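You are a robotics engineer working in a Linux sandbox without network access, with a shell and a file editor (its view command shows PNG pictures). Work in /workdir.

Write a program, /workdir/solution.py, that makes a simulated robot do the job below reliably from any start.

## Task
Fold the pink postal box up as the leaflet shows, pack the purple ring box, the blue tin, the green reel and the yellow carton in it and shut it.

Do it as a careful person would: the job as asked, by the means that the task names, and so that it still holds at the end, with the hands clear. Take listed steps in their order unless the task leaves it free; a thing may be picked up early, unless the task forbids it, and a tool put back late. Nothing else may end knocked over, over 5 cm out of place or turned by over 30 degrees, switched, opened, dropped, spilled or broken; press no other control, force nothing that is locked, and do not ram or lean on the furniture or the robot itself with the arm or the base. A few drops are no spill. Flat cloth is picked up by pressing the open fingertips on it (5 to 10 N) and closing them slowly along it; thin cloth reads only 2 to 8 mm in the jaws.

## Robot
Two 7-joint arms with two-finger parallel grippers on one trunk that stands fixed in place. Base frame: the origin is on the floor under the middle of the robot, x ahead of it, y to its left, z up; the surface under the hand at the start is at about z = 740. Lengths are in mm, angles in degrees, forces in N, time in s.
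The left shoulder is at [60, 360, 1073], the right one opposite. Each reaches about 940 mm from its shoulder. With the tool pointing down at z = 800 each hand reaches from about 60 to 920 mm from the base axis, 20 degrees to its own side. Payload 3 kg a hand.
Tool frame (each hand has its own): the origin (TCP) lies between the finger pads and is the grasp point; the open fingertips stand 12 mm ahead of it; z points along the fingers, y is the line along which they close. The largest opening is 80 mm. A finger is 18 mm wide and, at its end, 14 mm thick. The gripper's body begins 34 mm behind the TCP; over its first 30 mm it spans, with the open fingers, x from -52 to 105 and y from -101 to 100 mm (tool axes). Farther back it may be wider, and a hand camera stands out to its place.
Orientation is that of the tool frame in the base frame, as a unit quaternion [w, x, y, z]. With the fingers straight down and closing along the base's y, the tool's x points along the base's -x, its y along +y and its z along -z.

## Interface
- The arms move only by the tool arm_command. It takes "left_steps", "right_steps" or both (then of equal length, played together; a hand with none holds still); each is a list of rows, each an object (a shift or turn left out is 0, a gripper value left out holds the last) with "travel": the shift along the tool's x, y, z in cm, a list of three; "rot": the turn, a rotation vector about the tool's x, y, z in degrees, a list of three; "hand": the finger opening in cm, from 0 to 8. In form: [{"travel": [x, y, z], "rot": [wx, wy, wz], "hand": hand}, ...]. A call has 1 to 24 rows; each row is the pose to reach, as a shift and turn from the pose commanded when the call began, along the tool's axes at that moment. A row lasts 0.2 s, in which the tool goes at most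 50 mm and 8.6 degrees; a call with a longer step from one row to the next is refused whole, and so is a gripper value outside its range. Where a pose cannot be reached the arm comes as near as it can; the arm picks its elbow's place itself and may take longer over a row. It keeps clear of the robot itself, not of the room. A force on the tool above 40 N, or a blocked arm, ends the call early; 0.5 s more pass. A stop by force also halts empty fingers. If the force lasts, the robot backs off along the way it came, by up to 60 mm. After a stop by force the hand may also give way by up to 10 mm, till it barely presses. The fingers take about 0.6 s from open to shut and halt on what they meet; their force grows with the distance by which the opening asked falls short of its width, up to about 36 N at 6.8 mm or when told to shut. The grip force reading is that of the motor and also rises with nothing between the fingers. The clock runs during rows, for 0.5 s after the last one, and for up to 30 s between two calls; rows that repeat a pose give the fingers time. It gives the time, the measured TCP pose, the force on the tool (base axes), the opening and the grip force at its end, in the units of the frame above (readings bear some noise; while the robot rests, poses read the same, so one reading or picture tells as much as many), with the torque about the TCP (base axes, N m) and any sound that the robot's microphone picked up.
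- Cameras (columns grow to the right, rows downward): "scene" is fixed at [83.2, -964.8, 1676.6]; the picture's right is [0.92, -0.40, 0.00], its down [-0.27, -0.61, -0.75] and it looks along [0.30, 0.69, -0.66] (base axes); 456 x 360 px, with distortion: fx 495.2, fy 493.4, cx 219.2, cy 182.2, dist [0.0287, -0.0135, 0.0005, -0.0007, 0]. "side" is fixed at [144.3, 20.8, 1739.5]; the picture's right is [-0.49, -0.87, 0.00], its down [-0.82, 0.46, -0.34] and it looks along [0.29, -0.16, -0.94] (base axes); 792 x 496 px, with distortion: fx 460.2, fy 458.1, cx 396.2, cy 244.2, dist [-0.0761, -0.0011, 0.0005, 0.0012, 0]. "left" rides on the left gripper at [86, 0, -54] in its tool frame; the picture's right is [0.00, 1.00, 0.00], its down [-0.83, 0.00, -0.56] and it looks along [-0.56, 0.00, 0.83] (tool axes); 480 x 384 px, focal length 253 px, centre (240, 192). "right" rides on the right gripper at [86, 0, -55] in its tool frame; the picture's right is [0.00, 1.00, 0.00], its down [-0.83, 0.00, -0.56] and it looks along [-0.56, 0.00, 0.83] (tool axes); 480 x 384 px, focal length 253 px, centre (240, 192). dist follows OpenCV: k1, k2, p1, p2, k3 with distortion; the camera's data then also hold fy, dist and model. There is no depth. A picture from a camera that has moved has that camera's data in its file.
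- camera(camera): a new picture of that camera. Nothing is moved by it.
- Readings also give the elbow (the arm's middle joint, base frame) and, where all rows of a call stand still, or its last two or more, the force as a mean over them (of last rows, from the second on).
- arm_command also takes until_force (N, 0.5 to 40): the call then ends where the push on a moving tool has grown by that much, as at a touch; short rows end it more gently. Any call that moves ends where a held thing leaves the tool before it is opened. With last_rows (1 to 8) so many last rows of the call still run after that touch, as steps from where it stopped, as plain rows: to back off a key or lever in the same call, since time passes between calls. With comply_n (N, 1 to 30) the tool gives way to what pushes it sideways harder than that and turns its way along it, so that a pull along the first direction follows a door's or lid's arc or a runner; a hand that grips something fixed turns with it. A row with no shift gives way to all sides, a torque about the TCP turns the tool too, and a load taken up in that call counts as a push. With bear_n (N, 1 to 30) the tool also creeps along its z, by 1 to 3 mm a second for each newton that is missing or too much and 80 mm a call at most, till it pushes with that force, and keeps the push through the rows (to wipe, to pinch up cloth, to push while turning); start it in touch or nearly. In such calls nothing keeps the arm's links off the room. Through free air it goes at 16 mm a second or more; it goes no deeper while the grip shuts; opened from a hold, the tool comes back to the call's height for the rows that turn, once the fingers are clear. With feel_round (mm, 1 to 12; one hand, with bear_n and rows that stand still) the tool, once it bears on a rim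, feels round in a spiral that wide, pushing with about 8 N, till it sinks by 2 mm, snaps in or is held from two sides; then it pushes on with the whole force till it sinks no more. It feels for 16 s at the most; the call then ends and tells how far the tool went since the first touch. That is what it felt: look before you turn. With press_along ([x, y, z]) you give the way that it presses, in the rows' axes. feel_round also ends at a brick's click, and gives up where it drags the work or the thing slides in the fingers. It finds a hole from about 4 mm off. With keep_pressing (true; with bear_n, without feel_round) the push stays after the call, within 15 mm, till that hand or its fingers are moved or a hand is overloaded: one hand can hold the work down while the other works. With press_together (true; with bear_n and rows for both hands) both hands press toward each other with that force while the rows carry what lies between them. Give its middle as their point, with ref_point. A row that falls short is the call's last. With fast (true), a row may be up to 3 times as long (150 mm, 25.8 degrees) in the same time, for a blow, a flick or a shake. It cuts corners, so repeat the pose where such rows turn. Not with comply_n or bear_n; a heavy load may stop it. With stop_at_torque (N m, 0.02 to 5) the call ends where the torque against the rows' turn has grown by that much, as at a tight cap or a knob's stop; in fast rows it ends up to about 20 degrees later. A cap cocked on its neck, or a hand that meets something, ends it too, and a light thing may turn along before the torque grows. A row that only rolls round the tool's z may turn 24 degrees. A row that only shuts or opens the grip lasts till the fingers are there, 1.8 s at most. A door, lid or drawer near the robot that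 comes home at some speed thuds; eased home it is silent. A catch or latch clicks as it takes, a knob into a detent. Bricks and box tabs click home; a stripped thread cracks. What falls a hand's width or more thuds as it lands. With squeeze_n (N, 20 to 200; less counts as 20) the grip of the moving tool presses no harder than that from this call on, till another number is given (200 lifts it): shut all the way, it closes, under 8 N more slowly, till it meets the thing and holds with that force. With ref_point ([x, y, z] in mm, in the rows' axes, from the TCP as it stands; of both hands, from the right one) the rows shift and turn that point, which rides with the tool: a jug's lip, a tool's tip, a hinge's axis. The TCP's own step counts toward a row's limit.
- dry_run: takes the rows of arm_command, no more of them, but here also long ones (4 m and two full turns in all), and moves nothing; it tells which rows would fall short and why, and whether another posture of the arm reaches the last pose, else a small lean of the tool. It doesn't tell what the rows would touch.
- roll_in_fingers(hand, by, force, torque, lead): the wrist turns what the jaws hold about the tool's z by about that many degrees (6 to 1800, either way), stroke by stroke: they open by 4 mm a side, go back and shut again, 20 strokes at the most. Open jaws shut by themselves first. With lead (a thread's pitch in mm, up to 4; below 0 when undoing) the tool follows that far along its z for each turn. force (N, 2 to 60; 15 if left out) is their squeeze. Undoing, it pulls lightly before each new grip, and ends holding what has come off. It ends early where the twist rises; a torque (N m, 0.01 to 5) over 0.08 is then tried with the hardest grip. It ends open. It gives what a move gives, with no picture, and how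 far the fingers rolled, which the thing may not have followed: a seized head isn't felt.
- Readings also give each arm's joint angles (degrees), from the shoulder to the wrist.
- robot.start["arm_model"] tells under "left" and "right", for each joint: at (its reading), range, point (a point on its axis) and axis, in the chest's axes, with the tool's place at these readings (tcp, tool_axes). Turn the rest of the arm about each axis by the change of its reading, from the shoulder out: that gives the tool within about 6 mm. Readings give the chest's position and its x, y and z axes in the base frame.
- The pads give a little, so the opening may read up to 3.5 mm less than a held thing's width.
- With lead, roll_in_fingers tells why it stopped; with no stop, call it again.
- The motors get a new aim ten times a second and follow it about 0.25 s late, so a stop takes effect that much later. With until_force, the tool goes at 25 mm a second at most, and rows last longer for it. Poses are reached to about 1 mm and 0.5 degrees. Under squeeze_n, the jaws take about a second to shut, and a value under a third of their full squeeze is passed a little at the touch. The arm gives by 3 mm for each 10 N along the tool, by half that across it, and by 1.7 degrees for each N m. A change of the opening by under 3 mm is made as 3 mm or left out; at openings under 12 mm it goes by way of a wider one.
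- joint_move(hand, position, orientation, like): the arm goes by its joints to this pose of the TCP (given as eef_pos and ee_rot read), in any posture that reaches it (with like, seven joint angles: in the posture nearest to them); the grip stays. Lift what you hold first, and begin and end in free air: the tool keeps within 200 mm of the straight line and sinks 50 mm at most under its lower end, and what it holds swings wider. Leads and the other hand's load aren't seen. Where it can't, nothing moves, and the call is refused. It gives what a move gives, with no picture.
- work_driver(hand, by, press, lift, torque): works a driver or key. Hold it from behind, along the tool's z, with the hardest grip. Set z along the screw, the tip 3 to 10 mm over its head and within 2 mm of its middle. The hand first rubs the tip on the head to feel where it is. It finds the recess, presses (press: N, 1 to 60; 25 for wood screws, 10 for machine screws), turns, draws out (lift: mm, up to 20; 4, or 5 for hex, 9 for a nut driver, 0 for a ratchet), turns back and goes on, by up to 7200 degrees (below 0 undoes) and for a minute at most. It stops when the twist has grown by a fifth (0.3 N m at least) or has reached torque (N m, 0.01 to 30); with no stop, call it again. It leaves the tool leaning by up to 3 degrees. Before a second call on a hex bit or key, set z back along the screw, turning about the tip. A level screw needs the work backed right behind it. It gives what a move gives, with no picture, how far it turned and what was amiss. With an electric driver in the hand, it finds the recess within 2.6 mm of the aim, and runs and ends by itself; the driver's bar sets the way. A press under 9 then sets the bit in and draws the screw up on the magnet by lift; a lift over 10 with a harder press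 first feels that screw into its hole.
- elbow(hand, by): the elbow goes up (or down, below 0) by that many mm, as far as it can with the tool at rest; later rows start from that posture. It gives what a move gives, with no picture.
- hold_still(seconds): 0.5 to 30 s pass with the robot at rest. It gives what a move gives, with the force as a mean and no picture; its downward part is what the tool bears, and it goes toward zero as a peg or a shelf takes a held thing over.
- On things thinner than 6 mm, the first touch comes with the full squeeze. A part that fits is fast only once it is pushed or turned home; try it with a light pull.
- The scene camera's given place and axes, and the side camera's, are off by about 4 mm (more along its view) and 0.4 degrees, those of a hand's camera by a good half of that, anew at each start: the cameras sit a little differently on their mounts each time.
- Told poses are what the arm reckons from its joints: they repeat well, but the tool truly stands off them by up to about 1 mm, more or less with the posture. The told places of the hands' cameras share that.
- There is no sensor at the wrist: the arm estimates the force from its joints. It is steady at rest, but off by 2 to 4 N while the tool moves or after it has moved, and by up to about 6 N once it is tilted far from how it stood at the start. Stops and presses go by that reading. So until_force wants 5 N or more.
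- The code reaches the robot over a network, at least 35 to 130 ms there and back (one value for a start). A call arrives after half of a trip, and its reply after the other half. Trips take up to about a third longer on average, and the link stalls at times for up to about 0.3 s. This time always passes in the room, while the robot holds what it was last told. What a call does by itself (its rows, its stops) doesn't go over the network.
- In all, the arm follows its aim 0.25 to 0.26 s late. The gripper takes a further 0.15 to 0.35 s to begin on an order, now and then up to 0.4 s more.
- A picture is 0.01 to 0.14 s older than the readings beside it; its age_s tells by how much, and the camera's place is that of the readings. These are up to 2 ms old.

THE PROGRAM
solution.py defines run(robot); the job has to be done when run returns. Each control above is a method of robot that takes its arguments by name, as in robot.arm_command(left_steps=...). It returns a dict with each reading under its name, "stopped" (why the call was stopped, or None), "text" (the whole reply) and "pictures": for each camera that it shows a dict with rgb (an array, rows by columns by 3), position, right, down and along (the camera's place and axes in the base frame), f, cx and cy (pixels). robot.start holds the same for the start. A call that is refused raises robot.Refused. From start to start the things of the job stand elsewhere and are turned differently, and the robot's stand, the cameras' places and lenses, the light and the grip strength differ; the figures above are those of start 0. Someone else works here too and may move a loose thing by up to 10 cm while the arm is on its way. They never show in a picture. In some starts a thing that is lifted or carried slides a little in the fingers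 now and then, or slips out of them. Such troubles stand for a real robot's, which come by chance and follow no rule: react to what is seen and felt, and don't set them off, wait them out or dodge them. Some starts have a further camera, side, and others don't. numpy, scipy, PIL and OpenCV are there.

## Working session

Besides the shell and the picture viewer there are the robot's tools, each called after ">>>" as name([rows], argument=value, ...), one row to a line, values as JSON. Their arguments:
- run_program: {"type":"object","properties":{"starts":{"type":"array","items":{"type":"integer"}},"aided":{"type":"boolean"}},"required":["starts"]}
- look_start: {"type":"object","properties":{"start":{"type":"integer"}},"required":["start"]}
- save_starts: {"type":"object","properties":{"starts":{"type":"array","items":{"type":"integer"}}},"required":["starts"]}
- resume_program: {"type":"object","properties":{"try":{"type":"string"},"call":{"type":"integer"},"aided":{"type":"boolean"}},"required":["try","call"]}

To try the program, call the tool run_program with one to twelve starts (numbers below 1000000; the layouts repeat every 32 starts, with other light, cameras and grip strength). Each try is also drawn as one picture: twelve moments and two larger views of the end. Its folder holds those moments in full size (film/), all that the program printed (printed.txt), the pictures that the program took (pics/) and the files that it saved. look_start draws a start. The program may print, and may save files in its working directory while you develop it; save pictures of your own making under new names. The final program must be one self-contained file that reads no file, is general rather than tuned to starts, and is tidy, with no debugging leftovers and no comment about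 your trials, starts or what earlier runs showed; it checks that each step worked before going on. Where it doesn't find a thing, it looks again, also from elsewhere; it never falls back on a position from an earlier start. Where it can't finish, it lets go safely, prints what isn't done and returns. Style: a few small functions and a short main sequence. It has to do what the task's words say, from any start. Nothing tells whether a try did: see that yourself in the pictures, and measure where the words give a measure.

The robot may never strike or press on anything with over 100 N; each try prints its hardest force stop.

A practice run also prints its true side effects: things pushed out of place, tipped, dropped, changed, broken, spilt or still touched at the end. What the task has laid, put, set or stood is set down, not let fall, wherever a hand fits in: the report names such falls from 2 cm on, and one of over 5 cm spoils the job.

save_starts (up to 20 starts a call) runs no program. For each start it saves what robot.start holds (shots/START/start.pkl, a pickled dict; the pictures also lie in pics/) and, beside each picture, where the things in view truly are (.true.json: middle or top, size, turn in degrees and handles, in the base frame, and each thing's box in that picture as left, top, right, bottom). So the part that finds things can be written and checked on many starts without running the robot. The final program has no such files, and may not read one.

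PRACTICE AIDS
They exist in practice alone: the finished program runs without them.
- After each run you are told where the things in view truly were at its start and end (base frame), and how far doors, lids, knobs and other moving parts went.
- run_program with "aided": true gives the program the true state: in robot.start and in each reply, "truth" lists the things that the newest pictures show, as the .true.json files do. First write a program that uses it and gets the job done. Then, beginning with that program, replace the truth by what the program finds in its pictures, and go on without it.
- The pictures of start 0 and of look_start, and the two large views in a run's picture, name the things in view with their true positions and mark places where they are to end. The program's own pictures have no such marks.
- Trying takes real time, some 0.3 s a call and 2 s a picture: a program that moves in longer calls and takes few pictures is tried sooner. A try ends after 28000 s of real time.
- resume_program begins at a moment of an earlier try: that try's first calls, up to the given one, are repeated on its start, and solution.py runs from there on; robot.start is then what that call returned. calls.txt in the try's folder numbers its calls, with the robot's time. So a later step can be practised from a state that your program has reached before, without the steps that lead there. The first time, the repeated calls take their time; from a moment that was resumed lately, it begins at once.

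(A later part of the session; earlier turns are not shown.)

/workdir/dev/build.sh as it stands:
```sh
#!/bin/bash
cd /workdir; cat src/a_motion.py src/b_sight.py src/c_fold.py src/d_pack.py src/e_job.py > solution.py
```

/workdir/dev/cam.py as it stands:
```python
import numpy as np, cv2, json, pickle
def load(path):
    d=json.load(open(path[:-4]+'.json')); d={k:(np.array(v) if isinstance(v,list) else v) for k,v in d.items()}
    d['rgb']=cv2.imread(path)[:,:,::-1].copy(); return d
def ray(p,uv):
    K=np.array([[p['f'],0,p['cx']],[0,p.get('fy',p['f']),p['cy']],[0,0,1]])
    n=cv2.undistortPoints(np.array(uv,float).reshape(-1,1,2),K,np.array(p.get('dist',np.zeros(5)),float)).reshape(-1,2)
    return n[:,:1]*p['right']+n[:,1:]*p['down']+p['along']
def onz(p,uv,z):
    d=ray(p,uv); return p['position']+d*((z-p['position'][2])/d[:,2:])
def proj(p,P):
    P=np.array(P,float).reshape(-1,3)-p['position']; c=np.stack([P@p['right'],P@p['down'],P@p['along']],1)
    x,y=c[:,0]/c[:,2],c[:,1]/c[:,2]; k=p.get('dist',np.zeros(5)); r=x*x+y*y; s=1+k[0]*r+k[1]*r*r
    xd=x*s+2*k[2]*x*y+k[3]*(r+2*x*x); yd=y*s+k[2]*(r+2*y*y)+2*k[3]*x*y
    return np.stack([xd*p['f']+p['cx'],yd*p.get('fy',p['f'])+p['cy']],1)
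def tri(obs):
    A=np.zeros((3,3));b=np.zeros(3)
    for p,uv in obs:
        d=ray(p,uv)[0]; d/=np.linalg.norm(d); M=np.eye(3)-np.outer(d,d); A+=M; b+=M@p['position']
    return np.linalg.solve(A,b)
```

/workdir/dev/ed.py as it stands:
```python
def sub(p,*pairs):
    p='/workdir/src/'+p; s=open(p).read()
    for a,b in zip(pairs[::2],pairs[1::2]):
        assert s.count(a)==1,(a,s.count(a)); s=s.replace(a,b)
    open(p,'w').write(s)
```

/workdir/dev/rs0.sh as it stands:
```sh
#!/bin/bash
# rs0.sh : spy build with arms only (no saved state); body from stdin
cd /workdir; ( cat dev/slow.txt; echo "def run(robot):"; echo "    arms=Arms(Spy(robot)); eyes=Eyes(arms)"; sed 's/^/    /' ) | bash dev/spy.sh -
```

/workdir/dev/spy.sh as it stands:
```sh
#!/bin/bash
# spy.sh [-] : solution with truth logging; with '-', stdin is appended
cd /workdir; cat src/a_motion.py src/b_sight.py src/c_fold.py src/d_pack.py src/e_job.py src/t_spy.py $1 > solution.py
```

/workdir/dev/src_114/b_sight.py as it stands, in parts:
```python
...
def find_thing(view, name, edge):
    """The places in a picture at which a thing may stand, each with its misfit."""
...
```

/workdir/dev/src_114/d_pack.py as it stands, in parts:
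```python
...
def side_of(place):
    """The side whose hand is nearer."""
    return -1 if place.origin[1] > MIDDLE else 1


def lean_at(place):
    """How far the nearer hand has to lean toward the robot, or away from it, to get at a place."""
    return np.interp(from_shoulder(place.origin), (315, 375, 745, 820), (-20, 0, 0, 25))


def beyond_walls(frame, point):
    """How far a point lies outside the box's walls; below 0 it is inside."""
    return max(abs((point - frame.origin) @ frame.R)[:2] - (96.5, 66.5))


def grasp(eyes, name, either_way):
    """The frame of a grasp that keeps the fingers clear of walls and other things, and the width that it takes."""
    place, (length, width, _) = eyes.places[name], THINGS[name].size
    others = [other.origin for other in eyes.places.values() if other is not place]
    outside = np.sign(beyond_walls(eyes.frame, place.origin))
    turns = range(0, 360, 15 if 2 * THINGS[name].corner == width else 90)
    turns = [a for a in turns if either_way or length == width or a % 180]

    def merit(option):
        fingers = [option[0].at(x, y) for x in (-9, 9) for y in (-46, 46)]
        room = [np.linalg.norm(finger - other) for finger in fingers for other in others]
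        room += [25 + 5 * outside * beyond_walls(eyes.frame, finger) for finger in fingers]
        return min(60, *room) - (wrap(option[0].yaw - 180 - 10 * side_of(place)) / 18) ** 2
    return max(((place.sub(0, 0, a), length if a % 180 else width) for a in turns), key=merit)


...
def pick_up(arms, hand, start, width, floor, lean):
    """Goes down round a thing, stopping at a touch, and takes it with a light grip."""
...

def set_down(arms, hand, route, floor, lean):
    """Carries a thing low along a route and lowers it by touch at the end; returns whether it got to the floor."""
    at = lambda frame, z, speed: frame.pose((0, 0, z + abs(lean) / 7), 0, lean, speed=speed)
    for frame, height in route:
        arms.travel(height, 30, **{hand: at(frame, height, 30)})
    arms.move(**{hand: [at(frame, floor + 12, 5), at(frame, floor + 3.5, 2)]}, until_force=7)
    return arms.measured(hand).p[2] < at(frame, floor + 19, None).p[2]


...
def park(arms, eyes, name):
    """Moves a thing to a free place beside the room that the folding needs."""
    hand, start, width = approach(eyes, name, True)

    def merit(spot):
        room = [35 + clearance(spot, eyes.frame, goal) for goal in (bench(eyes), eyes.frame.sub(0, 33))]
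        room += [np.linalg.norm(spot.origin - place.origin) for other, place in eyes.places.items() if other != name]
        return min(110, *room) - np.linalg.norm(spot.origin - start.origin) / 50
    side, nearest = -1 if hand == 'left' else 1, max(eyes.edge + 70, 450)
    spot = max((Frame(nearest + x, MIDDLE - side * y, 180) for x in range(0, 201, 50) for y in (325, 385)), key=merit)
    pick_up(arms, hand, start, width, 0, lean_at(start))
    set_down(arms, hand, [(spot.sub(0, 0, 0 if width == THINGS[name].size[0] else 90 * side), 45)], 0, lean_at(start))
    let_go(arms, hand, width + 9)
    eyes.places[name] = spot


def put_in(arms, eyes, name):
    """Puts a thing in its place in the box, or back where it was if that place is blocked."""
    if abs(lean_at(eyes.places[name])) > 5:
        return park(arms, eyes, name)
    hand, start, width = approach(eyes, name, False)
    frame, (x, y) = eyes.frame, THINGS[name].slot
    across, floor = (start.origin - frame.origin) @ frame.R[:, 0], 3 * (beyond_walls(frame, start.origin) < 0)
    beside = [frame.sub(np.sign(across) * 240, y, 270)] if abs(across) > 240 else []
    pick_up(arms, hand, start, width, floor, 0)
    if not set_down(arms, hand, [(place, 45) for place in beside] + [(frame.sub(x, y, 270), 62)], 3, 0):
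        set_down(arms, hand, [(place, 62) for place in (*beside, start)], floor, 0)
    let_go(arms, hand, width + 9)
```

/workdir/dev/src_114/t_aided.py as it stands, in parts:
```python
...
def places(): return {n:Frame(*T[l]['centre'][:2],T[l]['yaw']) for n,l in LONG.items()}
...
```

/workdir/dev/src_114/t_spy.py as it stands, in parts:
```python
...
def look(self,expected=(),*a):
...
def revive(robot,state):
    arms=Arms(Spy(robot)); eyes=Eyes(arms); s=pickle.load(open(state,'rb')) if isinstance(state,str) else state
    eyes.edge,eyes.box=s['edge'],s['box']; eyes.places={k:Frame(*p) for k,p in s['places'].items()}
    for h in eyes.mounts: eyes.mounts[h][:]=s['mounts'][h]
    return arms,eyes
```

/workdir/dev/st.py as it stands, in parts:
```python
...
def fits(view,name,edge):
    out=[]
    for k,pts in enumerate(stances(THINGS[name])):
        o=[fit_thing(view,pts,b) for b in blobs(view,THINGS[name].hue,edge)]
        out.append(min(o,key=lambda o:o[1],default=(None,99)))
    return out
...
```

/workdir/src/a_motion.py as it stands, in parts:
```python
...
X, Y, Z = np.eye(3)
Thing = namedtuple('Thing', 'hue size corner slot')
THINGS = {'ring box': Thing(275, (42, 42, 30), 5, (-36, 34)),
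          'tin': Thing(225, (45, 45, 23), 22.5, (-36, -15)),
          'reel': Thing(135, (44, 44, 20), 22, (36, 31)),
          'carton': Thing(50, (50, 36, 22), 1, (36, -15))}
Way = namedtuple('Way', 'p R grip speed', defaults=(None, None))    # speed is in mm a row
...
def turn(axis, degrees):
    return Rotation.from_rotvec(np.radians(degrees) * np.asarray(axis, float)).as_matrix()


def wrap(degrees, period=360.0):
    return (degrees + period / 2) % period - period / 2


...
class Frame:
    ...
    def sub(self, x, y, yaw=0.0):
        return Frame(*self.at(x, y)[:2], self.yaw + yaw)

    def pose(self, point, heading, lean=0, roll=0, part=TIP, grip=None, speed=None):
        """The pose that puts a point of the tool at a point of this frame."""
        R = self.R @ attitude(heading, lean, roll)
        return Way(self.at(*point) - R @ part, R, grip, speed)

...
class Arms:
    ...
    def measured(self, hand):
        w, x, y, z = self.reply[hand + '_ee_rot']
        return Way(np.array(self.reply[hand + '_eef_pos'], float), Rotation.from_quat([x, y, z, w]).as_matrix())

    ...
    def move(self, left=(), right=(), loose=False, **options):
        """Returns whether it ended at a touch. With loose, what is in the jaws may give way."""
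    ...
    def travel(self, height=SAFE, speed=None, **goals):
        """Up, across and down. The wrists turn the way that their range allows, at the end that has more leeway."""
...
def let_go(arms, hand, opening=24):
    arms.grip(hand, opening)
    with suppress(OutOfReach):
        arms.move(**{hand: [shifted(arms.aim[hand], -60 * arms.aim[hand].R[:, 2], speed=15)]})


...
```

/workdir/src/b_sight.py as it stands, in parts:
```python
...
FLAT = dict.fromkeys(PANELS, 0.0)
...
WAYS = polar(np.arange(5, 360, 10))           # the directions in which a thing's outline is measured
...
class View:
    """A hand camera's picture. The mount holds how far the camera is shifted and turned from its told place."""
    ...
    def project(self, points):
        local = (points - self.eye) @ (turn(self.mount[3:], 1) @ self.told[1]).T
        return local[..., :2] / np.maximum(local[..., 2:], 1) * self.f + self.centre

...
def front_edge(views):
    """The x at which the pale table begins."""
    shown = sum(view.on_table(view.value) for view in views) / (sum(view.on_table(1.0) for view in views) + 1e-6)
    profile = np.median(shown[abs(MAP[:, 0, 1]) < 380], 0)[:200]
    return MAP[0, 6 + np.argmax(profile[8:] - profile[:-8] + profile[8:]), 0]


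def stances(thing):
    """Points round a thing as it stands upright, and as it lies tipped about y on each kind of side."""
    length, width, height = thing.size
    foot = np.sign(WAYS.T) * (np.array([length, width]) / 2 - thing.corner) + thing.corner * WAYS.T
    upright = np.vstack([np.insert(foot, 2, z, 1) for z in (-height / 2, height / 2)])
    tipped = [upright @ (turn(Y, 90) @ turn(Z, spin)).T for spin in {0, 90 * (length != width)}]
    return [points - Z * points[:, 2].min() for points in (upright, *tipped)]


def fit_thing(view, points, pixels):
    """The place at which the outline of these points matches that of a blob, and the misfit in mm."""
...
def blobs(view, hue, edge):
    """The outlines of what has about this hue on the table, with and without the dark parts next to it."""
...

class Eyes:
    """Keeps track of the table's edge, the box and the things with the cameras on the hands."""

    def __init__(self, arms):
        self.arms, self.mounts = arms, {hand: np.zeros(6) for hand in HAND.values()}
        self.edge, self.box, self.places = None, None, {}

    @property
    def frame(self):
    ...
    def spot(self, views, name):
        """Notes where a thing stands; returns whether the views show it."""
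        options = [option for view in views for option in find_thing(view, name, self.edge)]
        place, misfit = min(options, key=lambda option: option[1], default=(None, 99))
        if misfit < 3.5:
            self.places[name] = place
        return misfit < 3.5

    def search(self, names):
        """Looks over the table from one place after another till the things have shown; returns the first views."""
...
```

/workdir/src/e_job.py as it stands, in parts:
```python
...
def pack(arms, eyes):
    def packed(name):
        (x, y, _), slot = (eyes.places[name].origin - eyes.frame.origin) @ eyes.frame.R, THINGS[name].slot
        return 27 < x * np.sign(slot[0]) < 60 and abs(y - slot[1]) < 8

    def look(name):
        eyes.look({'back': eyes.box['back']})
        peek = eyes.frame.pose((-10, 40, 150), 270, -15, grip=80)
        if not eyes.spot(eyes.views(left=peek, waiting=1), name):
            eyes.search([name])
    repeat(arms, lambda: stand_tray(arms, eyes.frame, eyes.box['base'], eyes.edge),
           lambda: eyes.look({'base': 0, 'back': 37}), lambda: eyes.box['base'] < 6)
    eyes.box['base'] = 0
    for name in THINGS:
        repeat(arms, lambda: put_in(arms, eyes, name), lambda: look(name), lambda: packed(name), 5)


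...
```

```bash
cd /workdir && cat > /tmp/an.py <<'E'
import pickle,numpy as np
np.set_printoptions(suppress=True,precision=2,linewidth=200)
R=pickle.load(open('/tmp/st.pkl','rb'))
for kind in ('hover','peek','search'):
  for name in ('ring box','tin','reel','carton'):
    rows=[]
    for p,k,n,c,f,d in R:
        if k!=kind or n!=name: continue
        if kind=='hover' and d>60: continue
        up=f[0]; tp=min(f[1:],key=lambda o:o[1])
        eu=np.hypot(*(np.array(up[0][:2])-c[:2])) if up[0] else 999
        et=np.hypot(*(np.array(tp[0][:2])-c[:2])) if tp[0] else 999
        rows.append((up[1],tp[1],eu,et,p))
    A=np.array([r[:4] for r in rows]); good=(A[:,0]<3.5)&(A[:,2]<10)
    print(kind,name,len(A),good.sum(),'up',np.percentile(A[good,0],[50,90,100]),'tip',np.percentile(A[good,1],[0,10,50]),'ratio',np.percentile(A[good,1]/A[good,0],[0,5,25,50]),
      'tip-only',((A[:,1]<2.5)&(A[:,0]>=3.5)).sum(), 'far',((A[:,1]<3.5)&(A[:,3]>25)).sum(),np.min(A[A[:,3]>25,1],initial=99).round(2))
E
python /tmp/an.py; cat > /tmp/t2.py <<'E'
import sys; sys.path.insert(0,'dev')
from st import *
for run,edge,ps in (('127_start1021',None,['434_left','438_left','442_left','456_left','460_left','462_left','466_left','480_left']),('127_start1026',None,['370_left','380_left','385_left','387_left','390_left','394_left','399_left'])):
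    import glob
    first=[p for p in sorted(glob.glob('runs/%s/pics/*.png'%run)) if '000_' not in p][:2]
    edge=front_edge([View(load(p),np.zeros(6)) for p in first]); print(run,edge)
    for p in ps:
        v=View(load('runs/%s/pics/%s.png'%(run,p)),np.zeros(6))
        print(p,[(None if a is None else np.round([*a.origin[:2],a.yaw]).tolist(),round(m,2)) for a,m in fits(v,'tin',edge)])
E
python /tmp/t2.py
```

```text
hover ring box 54 54 up [1.06 1.2  1.28] tip [0.88 0.99 1.07] ratio [0.91 0.94 0.98 1.  ] tip-only 0 far 0 99.0
hover tin 52 52 up [0.54 0.63 0.68] tip [1.51 1.89 2.07] ratio [2.46 2.83 3.54 3.86] tip-only 0 far 0 99.0
hover reel 60 60 up [0.32 0.4  0.47] tip [2.08 2.12 2.19] ratio [4.79 5.25 6.06 6.65] tip-only 0 far 0 99.0
hover carton 59 59 up [0.36 0.44 0.48] tip [0.86 1.05 1.13] ratio [2.14 2.3  2.79 3.19] tip-only 0 far 0 99.0
peek ring box 129 128 up [0.78 1.45 1.76] tip [1.19 1.36 1.7 ] ratio [0.77 0.85 1.71 2.15] tip-only 0 far 0 99.0
peek tin 129 98 up [0.79 0.98 1.53] tip [1.95 2.39 2.7 ] ratio [1.27 2.3  2.86 3.43] tip-only 0 far 0 99.0
peek reel 129 65 up [1.01 1.61 2.07] tip [1.82 2.55 2.86] ratio [1.12 1.65 2.2  2.61] tip-only 0 far 0 99.0
peek carton 129 30 up [0.6  0.72 0.76] tip [1.99 3.28 3.39] ratio [3.89 4.66 5.07 5.63] tip-only 0 far 2 1.99
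search ring box 278 129 up [1.81 2.42 3.25] tip [1.16 1.36 1.85] ratio [0.64 0.7  0.86 0.99] tip-only 0 far 0 99.0
search tin 278 137 up [1.03 2.56 3.34] tip [1.31 1.65 2.26] ratio [0.7  0.76 1.39 2.23] tip-only 0 far 0 5.19
search reel 278 125 up [1.01 1.91 3.38] tip [1.19 1.44 2.25] ratio [0.67 0.89 1.38 2.13] tip-only 0 far 0 3.63
search carton 278 133 up [0.92 1.38 3.11] tip [1.07 1.79 2.58] ratio [0.86 1.12 1.92 2.72] tip-only 0 far 0 5.75
127_start1021 398.0
434_left [(None, 99), (None, 99)]
438_left [([559.0, 242.0, -3.0], np.float64(3.28)), ([557.0, 241.0, 75.0], np.float64(0.99))]
442_left [([563.0, 240.0, 147.0], np.float64(3.24)), ([557.0, 242.0, 76.0], np.float64(0.65))]
456_left [([575.0, 241.0, 157.0], np.float64(3.03)), ([573.0, 241.0, 92.0], np.float64(1.08))]
460_left [([579.0, 240.0, 20.0], np.float64(3.56)), ([573.0, 242.0, 92.0], np.float64(0.53))]
462_left [([575.0, 242.0, -543.0], np.float64(3.08)), ([573.0, 242.0, 91.0], np.float64(1.04))]
466_left [([579.0, 239.0, 46.0], np.float64(3.33)), ([573.0, 241.0, 91.0], np.float64(0.56))]
480_left [([582.0, 241.0, 37.0], np.float64(3.07)), ([579.0, 240.0, 78.0], np.float64(1.02))]
127_start1026 402.0
370_left [([474.0, 347.0, 94.0], np.float64(0.58)), ([468.0, 348.0, 3.0], np.float64(2.07))]
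380_left [(None, 99), (None, 99)]
385_left [(None, 99), (None, 99)]
387_left [([484.0, 360.0, 109.0], np.float64(3.65)), ([483.0, 358.0, 74.0], np.float64(1.15))]
390_left [([477.0, 356.0, 100.0], np.float64(4.22)), ([481.0, 356.0, 78.0], np.float64(2.01))]
394_left [([474.0, 358.0, 3.0], np.float64(4.36)), ([480.0, 354.0, 73.0], np.float64(1.18))]
399_left [(None, 99), (None, 99)]
```

```bash
cd /workdir && cat > /tmp/t3.py <<'E'
import sys; sys.path.insert(0,'dev')
from st import *
R=pickle.load(open('/tmp/st.pkl','rb'))
ims=[]
for kind,cnt in (('hover',6),('peek',6),('search',6)):
    rows=[r for r in R if r[1]==kind and r[2]=='ring box' and r[4][0][1]<3.5 and (kind!='hover' or r[5]<60)]
    rows.sort(key=lambda r:r[4][1][1]/r[4][0][1])
    for p,k,n,c,f,d in rows[::max(1,len(rows)//cnt)][:cnt]:
        pic=load(p); v=View(pic,np.zeros(6)); u=v.project(np.array(c)).astype(int)
        im=cv2.copyMakeBorder(pic['rgb'],60,60,60,60,0)[u[1]:u[1]+120,u[0]:u[0]+120]
        im=cv2.resize(im,None,fx=2.2,fy=2.2,interpolation=cv2.INTER_CUBIC); im=np.clip(im*1.4,0,255).astype(np.uint8)
        cv2.putText(im,'%.2f %.2f'%(f[0][1],f[1][1]),(3,14),0,.5,(255,255,0)); ims.append(im)
cv2.imwrite('/tmp/m2.png',np.vstack([np.hstack(ims[i:i+6]) for i in range(0,18,6)])[:,:,::-1])
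E
python /tmp/t3.py
```

```text
(no output)
```

View /tmp/m2.png

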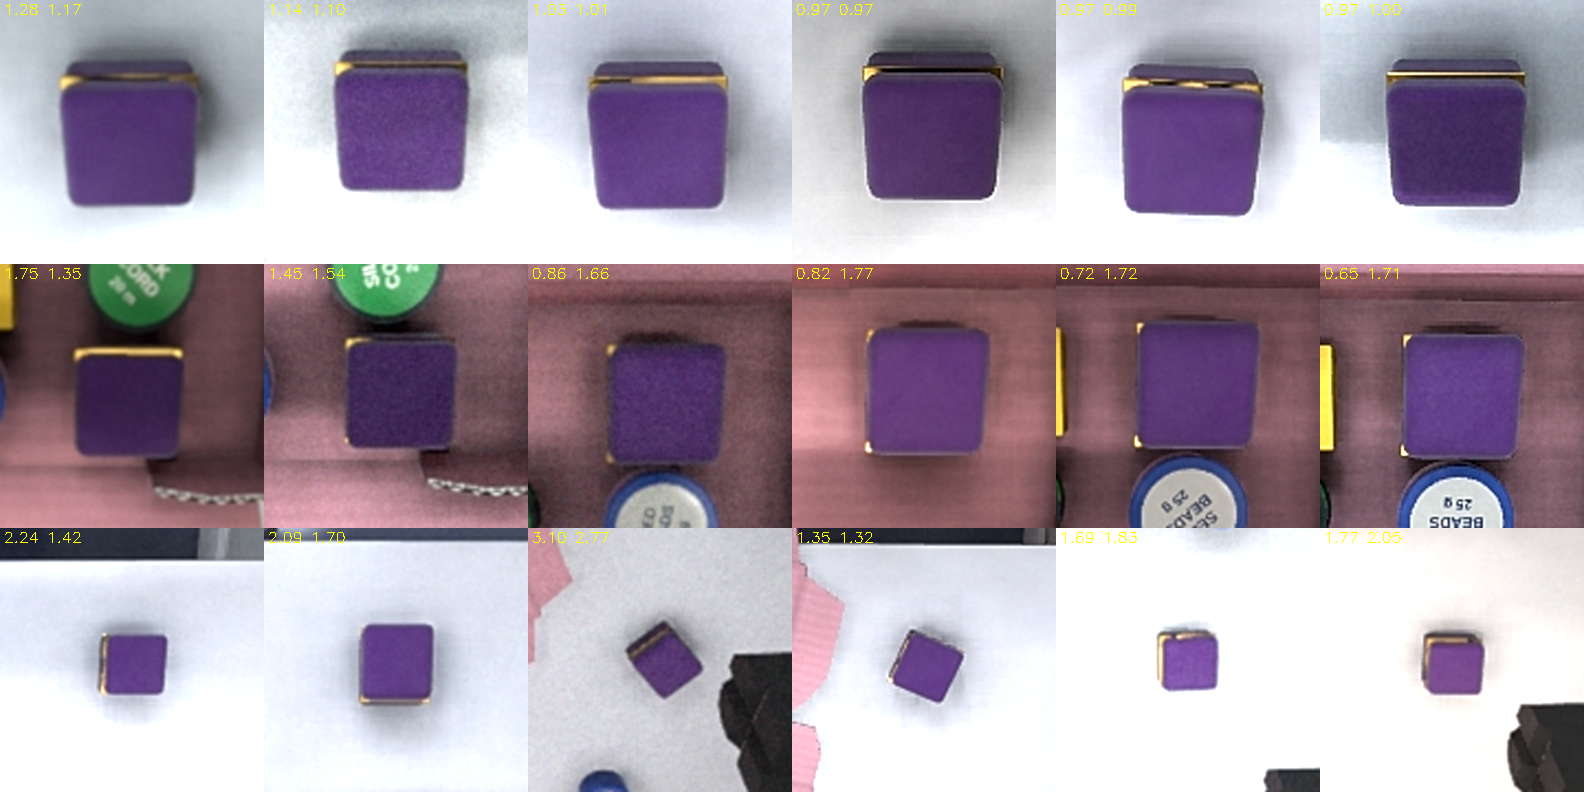

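```bash
cd /workdir && cat > /tmp/t4.py <<'E'
import sys; sys.path.insert(0,'dev')
from st import *
R=pickle.load(open('/tmp/st.pkl','rb'))
def st(size,corner,bevel):
    length,width,height=size
    foot = np.sign(WAYS.T) * (np.array([length, width]) / 2 - corner) + corner * WAYS.T
    up=np.vstack([np.insert(foot-inset*WAYS.T,2,s*(height/2+inset-bevel),1) for inset in (0,bevel) for s in (-1,1)])
    return [p-Z*p[:,2].min() for p in (up,up@turn(Y,90).T)]
data={}
for kind in ('hover','peek'):
    rows=[r for r in R if r[1]==kind and r[2]=='ring box' and r[4][0][1]<3.5 and (kind!='hover' or r[5]<60)]
    rows=rows[::len(rows)//18]
    data[kind]=[(v:=View(load(r[0]),np.zeros(6)),blobs(v,275,r[3][0]-200),r[3]) for r in rows]
for size,corner,bevel in (((42,42,30),5,0),((42,42,30),5,3),((42,42,30),5,5),((42,42,30),4,4),((42,42,30),3,3),((41,41,30),4,4),((42,42,29),5,4)):
    for kind in data:
        A=[]
        for v,bs,c in data[kind]:
            f=[min((fit_thing(v,p,b) for b in bs),key=lambda o:o[1]) for p in st(size,corner,bevel)]
            A.append((f[0][1],f[1][1],np.hypot(*(f[0][0].origin[:2]-c[:2]))))
        A=np.array(A); print(size,corner,bevel,kind,np.percentile(A[:,0],[50,100]).round(2),np.percentile(A[:,1],[0,50]).round(2),(A[:,1]/A[:,0]).min().round(2),A[:,2].mean().round(1))
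E
time python /tmp/t4.py
```

```text
(42, 42, 30) 5 0 hover [1.27 1.51] [0.87 1.28] 0.95 2.2
(42, 42, 30) 5 0 peek [0.98 1.94] [1.27 1.71] 0.78 2.2
(42, 42, 30) 5 3 hover [0.77 0.99] [0.96 1.09] 1.15 1.9
(42, 42, 30) 5 3 peek [0.79 1.6 ] [1.37 1.87] 0.86 2.3
(42, 42, 30) 5 5 hover [0.54 1.09] [1.21 1.3 ] 1.42 1.8
(42, 42, 30) 5 5 peek [0.67 1.37] [1.51 2.22] 1.11 2.4
(42, 42, 30) 4 4 hover [0.76 1.11] [1.09 1.18] 1.25 1.9
(42, 42, 30) 4 4 peek [0.89 1.6 ] [1.47 2.01] 0.92 2.4
(42, 42, 30) 3 3 hover [1.03 1.22] [1.01 1.2 ] 1.03 1.9
(42, 42, 30) 3 3 peek [1.13 1.85] [1.47 1.88] 0.8 2.3
(41, 41, 30) 4 4 hover [0.5  0.98] [0.98 1.06] 1.5 1.9
(41, 41, 30) 4 4 peek [0.57 1.36] [1.35 2.  ] 1.0 2.4
(42, 42, 29) 5 4 hover [0.55 1.05] [1.17 1.26] 1.46 1.8
(42, 42, 29) 5 4 peek [0.68 1.4 ] [1.52 2.24] 1.08 2.4
real	0m39.852s
user	0m39.681s
sys	0m0.286s
```

```bash
cd /workdir && cat > /tmp/t5.py <<'E'
import sys; sys.path.insert(0,'dev')
from st import *
R=pickle.load(open('/tmp/st.pkl','rb'))
ims=[]
for p,k,n,c,f,d in R:
    for j,(a,m) in enumerate(f):
        if a and m<6.5 and np.hypot(*(np.array(a[:2])-c[:2]))>25 and j>0:
            print(p,k,n,j,np.round(a),round(m,2),np.round(c),[round(x[1],1) for x in f])
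            if len(ims)<6:
                pic=load(p); v=View(pic,np.zeros(6)); u=v.project(np.array([*a[:2],760])).astype(int); im=pic['rgb'].copy(); cv2.circle(im,tuple(u),40,(255,0,0)); ims.append(im)
cv2.imwrite('/tmp/m2.png',np.vstack([np.hstack(ims[i:i+3]) for i in range(0,len(ims)//3*3,3)])[:,:,::-1])
E
python /tmp/t5.py | head -30
```

```text
runs/088_start11/pics/370_left.png hover carton 1 [543. 355.  16.] 6.06 [570. 345. 751.] [np.float64(0.8), np.float64(6.1), np.float64(2.8)]
runs/089_start11/pics/037_right.png hover carton 1 [702.  37.  26.] 5.78 [722.  53. 751.] [np.float64(4.4), np.float64(5.8), np.float64(5.8)]
runs/089_start11/pics/368_left.png hover carton 1 [624. 347.  33.] 5.66 [650. 346. 751.] [np.float64(0.8), np.float64(5.7), np.float64(2.4)]
runs/089_start19/pics/374_left.png hover carton 2 [521. 290. -26.] 6.26 [ 730. -425.  751.] [np.float64(7.8), np.float64(6.7), np.float64(6.3)]
runs/089_start3/pics/040_left.png search carton 1 [585. 309.  69.] 5.75 [ 453. -238.  751.] [np.float64(7.4), np.float64(5.7), np.float64(6.0)]
runs/089_start3/pics/040_left.png search carton 2 [586. 310.  66.] 6.01 [ 453. -238.  751.] [np.float64(7.4), np.float64(5.7), np.float64(6.0)]
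runs/089_start3/pics/354_left.png hover carton 1 [570. 324.   8.] 6.43 [ 469. -425.  751.] [np.float64(7.4), np.float64(6.4), np.float64(5.8)]
runs/089_start3/pics/354_left.png hover carton 2 [575. 325.  10.] 5.81 [ 469. -425.  751.] [np.float64(7.4), np.float64(6.4), np.float64(5.8)]
runs/091_start1/pics/349_left.png hover carton 2 [453. 346. 175.] 6.35 [ 524. -424.  751.] [np.float64(7.7), np.float64(6.7), np.float64(6.3)]
runs/091_start5/pics/338_left.png hover carton 2 [429. 346.  -4.] 6.43 [ 497. -424.  751.] [np.float64(8.0), np.float64(6.8), np.float64(6.4)]
runs/092_start41/pics/364_right.png hover carton 1 [ 749. -371.  -35.] 5.85 [ 775. -373.  751.] [np.float64(0.7), np.float64(5.9), np.float64(2.5)]
runs/092_start46/pics/040_left.png search carton 1 [598. 347.   5.] 6.12 [ 706. -256.  751.] [np.float64(9.4), np.float64(6.1), np.float64(7.1)]
runs/092_start46/pics/049_left.png search carton 1 [ 699. -231.   83.] 6.17 [ 706. -256.  751.] [np.float64(1.0), np.float64(6.2), np.float64(3.0)]
runs/092_start49/pics/015_left.png search carton 1 [ 569. -196.  148.] 4.37 [ 575. -221.  751.] [np.float64(1.2), np.float64(4.4), np.float64(3.1)]
runs/092_start49/pics/016_right.png search tin 1 [751. 455.  31.] 5.19 [761. 478. 751.] [np.float64(2.7), np.float64(5.2)]
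runs/092_start49/pics/338_left.png hover carton 2 [451. 345.  -2.] 6.42 [ 518. -425.  751.] [np.float64(7.9), np.float64(6.6), np.float64(6.4)]
runs/092_start50/pics/018_left.png hover carton 2 [561.  77. -51.] 6.45 [ 774. -406.  751.] [np.float64(8.0), np.float64(6.8), np.float64(6.4)]
runs/105_start13/pics/399_right.png hover ring box 1 [547. -29. -32.] 5.71 [553.  -4. 758.] [np.float64(4.9), np.float64(5.7)]
runs/105_start20/pics/370_left.png peek carton 1 [519.  -4. 185.] 5.65 [ 468. -423.  751.] [np.float64(8.3), np.float64(5.7), np.float64(6.1)]
runs/105_start20/pics/370_left.png peek carton 2 [522.  -3. 183.] 6.09 [ 468. -423.  751.] [np.float64(8.3), np.float64(5.7), np.float64(6.1)]
runs/105_start20/pics/407_left.png peek carton 1 [519.  -4.   5.] 5.68 [ 468. -423.  751.] [np.float64(8.3), np.float64(5.7), np.float64(6.2)]
runs/105_start20/pics/407_left.png peek carton 2 [521.  -3. 183.] 6.19 [ 468. -423.  751.] [np.float64(8.3), np.float64(5.7), np.float64(6.2)]
runs/105_start22/pics/377_left.png peek carton 1 [518.  -6.   5.] 5.86 [ 515. -425.  751.] [np.float64(8.8), np.float64(5.9), np.float64(6.6)]
runs/105_start22/pics/410_left.png peek carton 1 [514.  -5.   2.] 3.46 [ 500. -351.  751.] [np.float64(6.7), np.float64(3.5), np.float64(5.4)]
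runs/105_start22/pics/410_left.png peek carton 2 [516.  -4. 181.] 5.42 [ 500. -351.  751.] [np.float64(6.7), np.float64(3.5), np.float64(5.4)]
runs/105_start28/pics/344_left.png peek carton 1 [494.  -3.   6.] 5.65 [ 498. -424.  751.] [np.float64(8.1), np.float64(5.6), np.float64(6.0)]
runs/105_start28/pics/344_left.png peek carton 2 [497.  -2.   4.] 6.05 [ 498. -424.  751.] [np.float64(8.1), np.float64(5.6), np.float64(6.0)]
runs/105_start29/pics/354_left.png peek carton 1 [525.   0.   4.] 6.17 [ 698. -355.  751.] [np.float64(9.1), np.float64(6.2), np.float64(6.9)]
runs/105_start29/pics/374_right.png hover carton 1 [ 672. -362.   51.] 5.68 [ 698. -355.  751.] [np.float64(0.6), np.float64(5.7), np.float64(2.3)]
runs/105_start30/pics/011_left.png hover carton 1 [449. 254. -22.] 6.48 [ 553. -348.  751.] [np.float64(7.4), np.float64(6.5), np.float64(6.0)]
```

View /tmp/m2.png

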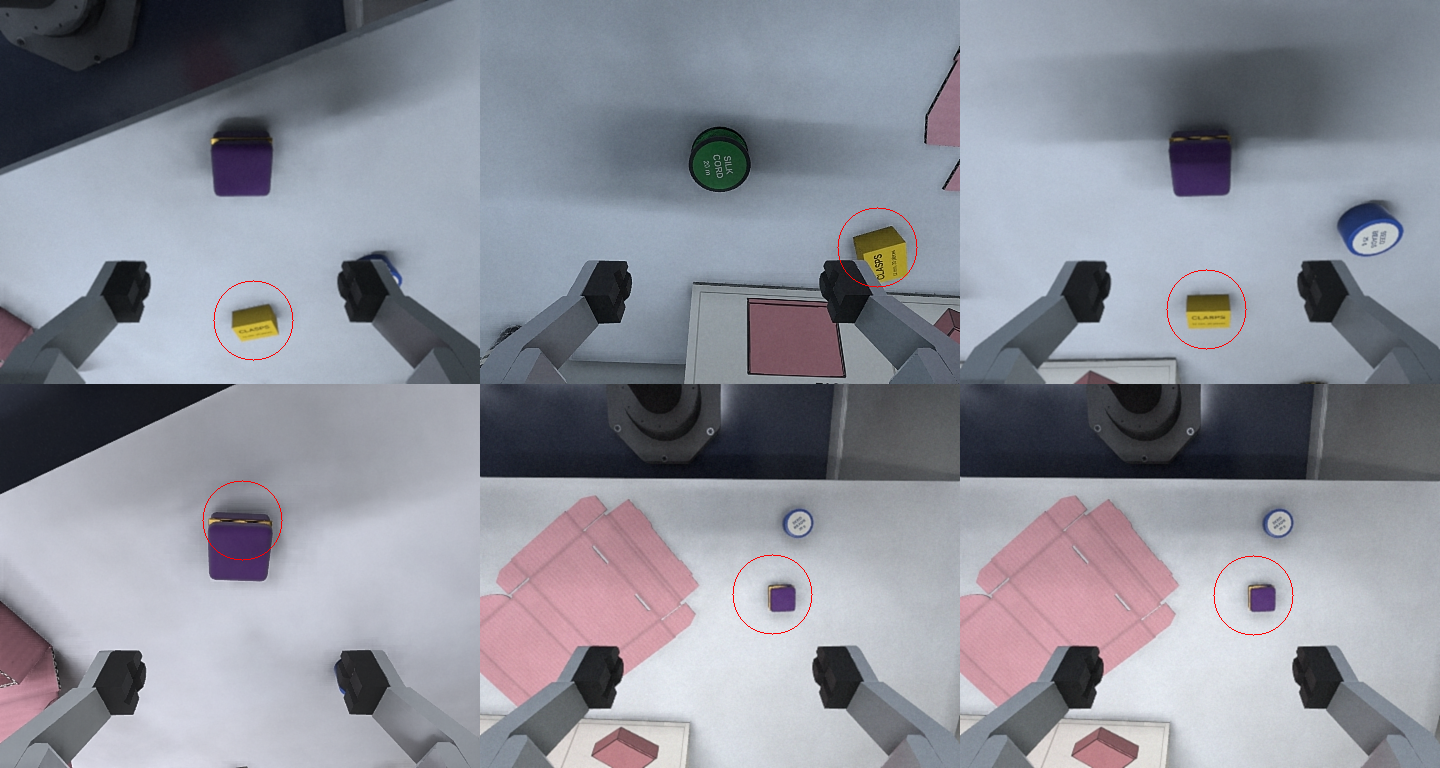

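```bash
cd /workdir && python - <<'E'
import sys; sys.path.insert(0,'dev')
from ed import sub
sub('a_motion.py', """Thing = namedtuple('Thing', 'hue size corner slot')
THINGS = {'ring box': Thing(275, (42, 42, 30), 5, (-36, 34)),
          'tin': Thing(225, (45, 45, 23), 22.5, (-36, -15)),
          'reel': Thing(135, (44, 44, 20), 22, (36, 31)),
          'carton': Thing(50, (50, 36, 22), 1, (36, -15))}""","""Thing = namedtuple('Thing', 'hue size corner bevel slot')
THINGS = {'ring box': Thing(275, (42, 42, 30), 5, 5, (-36, 34)),
          'tin': Thing(225, (45, 45, 23), 22.5, 0, (-36, -15)),
          'reel': Thing(135, (44, 44, 20), 22, 0, (36, 31)),
          'carton': Thing(50, (50, 36, 22), 1, 0, (36, -15))}""")
sub('b_sight.py', """    upright = np.vstack([np.insert(foot, 2, z, 1) for z in (-height / 2, height / 2)])
""","""    upright = np.vstack([np.insert(foot - inset * WAYS.T, 2, s * (height / 2 + inset - thing.bevel), 1)
                         for inset in {0, thing.bevel} for s in (-1, 1)])
""",
"""        self.edge, self.box, self.places = None, None, {}
""","""        self.edge, self.box, self.places, self.sizes = None, None, {}, {}
""",
'''        """Notes where a thing stands; returns whether the views show it."""
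        options = [option for view in views for option in find_thing(view, name, self.edge)]
        place, misfit = min(options, key=lambda option: option[1], default=(None, 99))
        if misfit < 3.5:
            self.places[name] = place
        return misfit < 3.5
''','''        """Notes where and how a thing stands; returns whether the views show it."""
        options = [option for view in views for option in find_thing(view, THINGS[name], self.edge)]
        misfit, *found = min(options, key=lambda option: option[0], default=[99])
        if misfit < 3.5:
            self.places[name], self.sizes[name] = found
        return misfit < 3.5

    def tipped(self, name):
        return self.sizes[name][2] > THINGS[name].size[2]
''',
'''class Eyes:''','''def find_thing(view, thing, edge):
    """Each way in which a picture may show a thing: misfit, place and size. In doubt it counts as upright."""
    for blob in blobs(view, thing.hue, edge):
        for tipped, points in enumerate(stances(thing)):
            place, misfit = fit_thing(view, points, blob)
            yield misfit * (1.4 if tipped else 1), place, np.ptp(points, axis=0).round()


class Eyes:''')
sub('d_pack.py', '''    place, (length, width, _) = eyes.places[name], THINGS[name].size
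''','''    place, (length, width, _) = eyes.places[name], eyes.sizes[name]
''','''    turns = range(0, 360, 15 if 2 * THINGS[name].corner == width else 90)
''','''    turns = range(0, 360, 15 if 2 * THINGS[name].corner == length else 90)
''','''        fingers = [option[0].at(x, y) for x in (-9, 9) for y in (-46, 46)]
''','''        frame, span = option
        fingers = [frame.at(x, y) for x in (-9, 9) for y in (-46, 46)]
''','''        return min(60, *room) - (wrap(option[0].yaw - 180 - 10 * side_of(place)) / 18) ** 2
''','''        return min(60, *room) - (wrap(frame.yaw - 180 - 10 * side_of(place)) / 18) ** 2 + 30 * rights(eyes, name, span)
''',
'''def grasp(eyes''','''def floor_at(eyes, place):
    return 3 if beyond_walls(eyes.frame, place.origin) < 0 else 0


def rights(eyes, name, span):
    """Whether a grasp of this span can lay a thing flat that has tipped onto its side."""
    return eyes.tipped(name) and span == eyes.sizes[name][1]


def grasp(eyes''',
'''def set_down(arms, hand, route, floor, lean):
    """Carries a thing low along a route and lowers it by touch at the end; returns whether it got to the floor."""
    at = lambda frame, z, speed: frame.pose((0, 0, z + abs(lean) / 7), 0, lean, speed=speed)
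    for frame, height in route:
        arms.travel(height, 30, **{hand: at(frame, height, 30)})
    arms.move(**{hand: [at(frame, floor + 12, 5), at(frame, floor + 3.5, 2)]}, until_force=7)
    return arms.measured(hand).p[2] < at(frame, floor + 19, None).p[2]
''','''def set_down(arms, hand, route, floor):
    """Carries a thing low along a route and lowers it by touch at the end; returns whether it got to the floor."""
    at = lambda z, speed: frame.pose((0, 0, z + abs(lean) / 7), 0, lean, speed=speed)
    for frame, height, lean in route:
        arms.travel(height, 30, **{hand: at(height, 30)})
    arms.move(**{hand: [at(floor + 12, 5), at(floor + 3.5, 2)]}, until_force=7)
    return arms.measured(hand).p[2] < at(floor + 19, None).p[2]
''',
'''    """Moves a thing to a free place beside the room that the folding needs."""''',
'''    """Moves a thing to a free place beside the room that the folding needs, and lays it flat if it has tipped."""''',
'''    pick_up(arms, hand, start, width, 0, lean_at(start))
    set_down(arms, hand, [(spot.sub(0, 0, 0 if width == THINGS[name].size[0] else 90 * side), 45)], 0, lean_at(start))
    let_go(arms, hand, width + 9)
    eyes.places[name] = spot
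''','''    floor, righting = floor_at(eyes, start), rights(eyes, name, width)
    lean = lean_at(start) + 10 * righting
    spot = spot if righting or width == THINGS[name].size[0] else spot.sub(0, 0, 90 * side)
    pick_up(arms, hand, start, width, floor, lean)
    set_down(arms, hand, [(spot, 62 if floor else 45, lean)] + [(spot, 25, -37)] * righting, 0)
    let_go(arms, hand, width + 9)
''',
'''    frame, (x, y) = eyes.frame, THINGS[name].slot
    across, floor = (start.origin - frame.origin) @ frame.R[:, 0], 3 * (beyond_walls(frame, start.origin) < 0)
''','''    if eyes.tipped(name):
        return park(arms, eyes, name)
    frame, (x, y) = eyes.frame, THINGS[name].slot
    across, floor = (start.origin - frame.origin) @ frame.R[:, 0], floor_at(eyes, start)
''',
'''    if not set_down(arms, hand, [(place, 45) for place in beside] + [(frame.sub(x, y, 270), 62)], 3, 0):
        set_down(arms, hand, [(place, 62) for place in (*beside, start)], floor, 0)
''','''    if not set_down(arms, hand, [(place, 45, 0) for place in beside] + [(frame.sub(x, y, 270), 62, 0)], 3):
        set_down(arms, hand, [(place, 62, 0) for place in (*beside, start)], floor)
''')
sub('e_job.py', "and abs(y - slot[1]) < 8\n","and abs(y - slot[1]) < 8 and not eyes.tipped(name)\n","lambda: packed(name), 5)","lambda: packed(name), 7)")
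sub('b_sight.py','return self.sizes[name][2] > THINGS[name].size[2]','return bool(self.sizes[name][2] > THINGS[name].size[2])')
sub('d_pack.py','return eyes.tipped(name) and span == eyes.sizes[name][1]','return eyes.tipped(name) and span == eyes.sizes[name][1]')
E
python - <<'E'
src=''.join(open('/workdir/src/%s.py'%n).read() for n in ('a_motion','b_sight'))
exec(src)
for n,t in THINGS.items(): print(n,[np.ptp(p,axis=0).round().tolist() for p in stances(t)])
E
cat dev/slow.txt; grep -n "" runs/127_start1026/calls.txt | sed -n 355,385p | cut -d: -f2- | tr '\n' ';'
```

```text
ring box [[42.0, 42.0, 30.0], [30.0, 42.0, 42.0]]
tin [[45.0, 45.0, 23.0], [23.0, 45.0, 45.0]]
reel [[44.0, 44.0, 20.0], [20.0, 44.0, 44.0]]
carton [[50.0, 36.0, 22.0], [22.0, 36.0, 50.0], [22.0, 50.0, 36.0]]
def slow(arms,frame,chunk=4):
    mv=arms.move
    def show(tag):
        r=arms.reply; arms.robot.camera(camera='right'); arms.robot.camera(camera='left'); t=truth_box(T)
        loc=lambda h:' '.join('%d'%round(v) for v in (np.array(r[h+'_eef_pos'])-frame.origin)@frame.R)
        F=lambda h:' '.join('%d'%round(v) for v in np.array(r[h+'_force'])@frame.R)
        d=(np.array([t['x'],t['y'],740])-frame.origin)@frame.R
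        print('%s R %s o%.0f F %s | f%d t%d i%d ear %d %d d %.0f %.0f %.0f'%(tag,loc('right'),r['right_opening'],F('right'),t['front'],t['top'],t['inner'],t['left front ear'],t['right front ear'],d[0],d[1],wrap(t['yaw']-frame.yaw)), 'L '+loc('left')+' F '+F('left') if slow.left else '','CLICK'*('click' in r['text']))
    def move(left=(),right=(),**o):
        lists = {h: w for h, w in (('left', left), ('right', right)) if len(w)}
        rows=arms.rows([{h: w[min(i, len(w) - 1)] for h, w in lists.items()} for i in range(max(len(left), len(right)))])
        for i in range(0,len(rows),chunk):
            try: mv(**{h:[r[h] for r in rows[i:i+chunk]] for h in lists},**o)
            finally: show('%d/%d'%(min(i+chunk,len(rows)),len(rows)))
    slow.left=False
    arms.move=move; return mv
```

```bash
cd /workdir && python - <<'E'
import sys; sys.path.insert(0,'dev')
from ed import sub
sub('t_spy.py',"    for h in eyes.mounts: eyes.mounts[h][:]","    eyes.sizes={k:THINGS[k].size for k in THINGS}\n    for h in eyes.mounts: eyes.mounts[h][:]")
E
cat > dev/packed0.txt <<'E'
eyes.edge=400; eyes.box={**FLAT,'x':504,'y':-40,'yaw':-90,'back':37,'flap':64,'left wing':94,'right wing':94,'front':89.5,'top':85,'inner':95,'left side':89.5,'right side':89.5,**{h+e:88 for h in ('left','right') for e in (' front ear',' back ear')}}
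eyes.look({'back':37}); eyes.search(THINGS); print(eyes.sizes)
E
tail -2 runs/127_start1021/calls.txt runs/127_start1026/calls.txt; (cat dev/packed0.txt; echo "pack(arms,eyes); shut(arms,eyes)") | bash dev/rs0.sh
```

```text
tail: option used in invalid context -- 2
```

```bash
cd /workdir && tail -n 2 runs/127_start1021/calls.txt; tail -n 2 runs/127_start1026/calls.txt; tail -n 5 solution.py | cut -c1-150
```

```text
427 1007.1 s camera
428 1007.1 s camera
348 866.0 s camera
349 866.1 s camera
def run(robot):
    arms=Arms(Spy(robot)); eyes=Eyes(arms)
    eyes.edge=400; eyes.box={**FLAT,'x':504,'y':-40,'yaw':-90,'back':37,'flap':64,'left wing':94,'right wing':94,'front':89.5,'top':85,'inner':95,'lef
    eyes.look({'back':37}); eyes.search(THINGS); print(eyes.sizes)
    pack(arms,eyes); shut(arms,eyes)
```

>>> resume_program(try="127_start1021", call=428, aided=true)

```text
start 1021: the program crashed; ended at 1044 s after 23 calls; force stops 0; side effects: order tin is still touched; picture: runs/128_start1021/film.png
truly, at the start (base frame, mm): pink postal box middle [593.0, -1.0, 741.0], turned -103.0 degrees; purple ring box middle [597.0, 196.0, 755.0], turned 174.0 degrees; pink postal box inside top [595.0, -2.0, 743.0], turned -103.0 degrees; blue tin middle [742.0, 238.0, 751.0], turned 77.0 degrees; green reel middle [536.0, -200.0, 750.0], turned 108.0 degrees; yellow carton middle [724.0, -290.0, 751.0], turned -62.0 degrees; pink postal box left front ear middle [532.0, 134.0, 741.0], turned to -0.0 degrees (shut 90.0, open 0.0); pink postal box left side middle [620.0, 114.0, 741.0], turned to 0.0 degrees (shut 90.0, open 0.0); pink postal box left back ear middle [705.0, 94.0, 741.0], turned to 0.0 degrees (shut 90.0, open 0.0);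 pink postal box wall top middle [483.0, 24.0, 741.0], turned to -0.0 degrees (shut 90.0, open 0.0); pink postal box front wall middle [507.0, 18.0, 741.0], turned to -0.0 degrees (shut 90.0, open 0.0); pink postal box inner wall middle [459.0, 29.0, 741.0], turned to 0.0 degrees (shut 90.0, open 0.0); pink postal box right side middle [567.0, -117.0, 741.0], turned to 0.0 degrees (shut 90.0, open 0.0); pink postal box right back ear middle [652.0, -136.0, 741.0], turned to 0.0 degrees (shut 90.0, open 0.0); pink postal box right front ear middle [479.0, -96.0, 741.0], turned to -0.0 degrees (shut 90.0, open 0.0); pink postal box right lid wing middle [739.0, -145.0, 741.0], turned to 0.0 degrees (shut 90.0, open 0.0)
truly, at the end (base frame, mm): pink postal box middle [508.0, -38.0, 741.0], turned -90.0 degrees; purple ring box middle [544.0, -3.0, 758.0], turned -90.0 degrees; pink postal box inside top [509.0, -38.0, 743.0], turned -90.0 degrees; blue tin middle [582.0, 241.0, 762.0], turned 160.0 degrees; green reel middle [519.0, -425.0, 750.0], turned 103.0 degrees; yellow carton middle [669.0, -424.0, 751.0], turned -90.0 degrees; pink postal box left side middle [508.0, 58.0, 763.0], turned to 90.0 degrees (shut 90.0, open 0.0); pink postal box left back ear middle [573.0, 33.0, 763.0], turned to 87.3 degrees (shut 90.0, open 0.0); pink postal box left lid wing middle [651.0, 52.0, 819.0], turned to 93.2 degrees (shut 90.0, open 0.0); pink postal box left front ear middle [445.0, 31.0, 763.0], turned to 89.5 degrees (shut 90.0, open 0.0); pink postal box back wall middle [592.0, -39.0, 754.0], turned to 36.8 degrees (shut 90.0, open 0.0); pink postal box lid middle [658.0, -39.0, 804.0], turned to -0.0 degrees (shut 90.0, open 0.0); pink postal box inner wall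 middle [448.0, -38.0, 763.0], turned to 89.1 degrees (shut 90.0, open 0.0); pink postal box wall top middle [444.0, -38.0, 785.0], turned to 90.0 degrees (shut 90.0, open 0.0); pink postal box front wall middle [441.0, -38.0, 763.0], turned to 89.3 degrees (shut 90.0, open 0.0); pink postal box lid flap middle [703.0, -40.0, 857.0], turned to 68.4 degrees (shut 90.0, open 0.0)
truly, parts that move: pink postal box left front ear turns from 90 (shut) to 0 (open) degrees: -0 at the start, -0 to 154.2 on the way, 89.5 at the end; pink postal box left side turns from 90 (shut) to 0 (open) degrees: 0 at the start, 0 to 131.3 on the way, 90 at the end; pink postal box left back ear turns from 90 (shut) to 0 (open) degrees: 0 at the start, 0 to 152.3 on the way, 87.3 at the end; pink postal box wall top turns from 90 (shut) to 0 (open) degrees: -0 at the start, -0 to 90 on the way, 90 at the end; pink postal box front wall turns from 90 (shut) to 0 (open) degrees: -0 at the start, -0 to 91.7 on the way, 89.3 at the end; pink postal box inner wall turns from 90 (shut) to 0 (open) degrees: 0 at the start, 0 to 110 on the way, 89.1 at the end; pink postal box right side turns from 90 (shut) to 0 (open) degrees: 0 at the start, 0 to 133.2 on the way, 89.1 at the end; pink postal box right back ear turns from 90 (shut) to 0 (open) degrees: 0 at the start, 0 to 153 on the way, 87.7 at the end
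#9 508 -39 -91 q0.65,0.58,0.76 back32 top109/90
 #12 carton unseen
{'ring box': array([42., 42., 30.]), 'tin': array([23., 45., 45.]), 'reel': array([44., 44., 20.]), 'carton': array([50., 36., 22.])}
Traceback (most recent call last):
  File "solution.py", line 1241, in run
    pack(arms,eyes); shut(arms,eyes)
    ~~~~^^^^^^^^^^^
  File "solution.py", line 1116, in pack
    repeat(arms, lambda: put_in(arms, eyes, name), lambda: look(name), lambda: packed(name), 7)
    ~~~~~~^^^^^^^^^^^^^^^^^^^^^^^^^^^^^^^^^^^^^^^^^^^^^^^^^^^^^^^^^^^^^^^^^^^^^^^^^^^^^^^^^^^^^
  File "solution.py", line 1007, in repeat
    action()
    ~~~~~~^^
  File "solution.py", line 1116, in <lambda>
    repeat(arms, lambda: put_in(arms, eyes, name), lambda: look(name), lambda: packed(name), 7)
                         ~~~~~~^^^^^^^^^^^^^^^^^^
  File "solution.py", line 972, in put_in
    return park(arms, eyes, name)
  File "solution.py", line 962, in park
    set_down(arms, hand, [(spot, 62 if floor else 45, lean)] + [(spot, 25, -37)] * righting, 0)
                                                               ~~~~~~~~~~~~~~~~~~^~~~~~~~~~
TypeError: can't multiply sequence by non-int of type 'numpy.bool'
```

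```bash
cd /workdir && python - <<'E'
import sys; sys.path.insert(0,'dev')
from ed import sub
sub('b_sight.py','return bool(self.sizes[name][2] > THINGS[name].size[2])','return self.sizes[name][2] > THINGS[name].size[2]',
"np.ptp(points, axis=0).round()","np.ptp(points, axis=0).round().tolist()")
E
(cat dev/packed0.txt; echo "eyes.box.update(top=85); pack(arms,eyes); shut(arms,eyes)") | bash dev/rs0.sh
```

```text
(no output)
```

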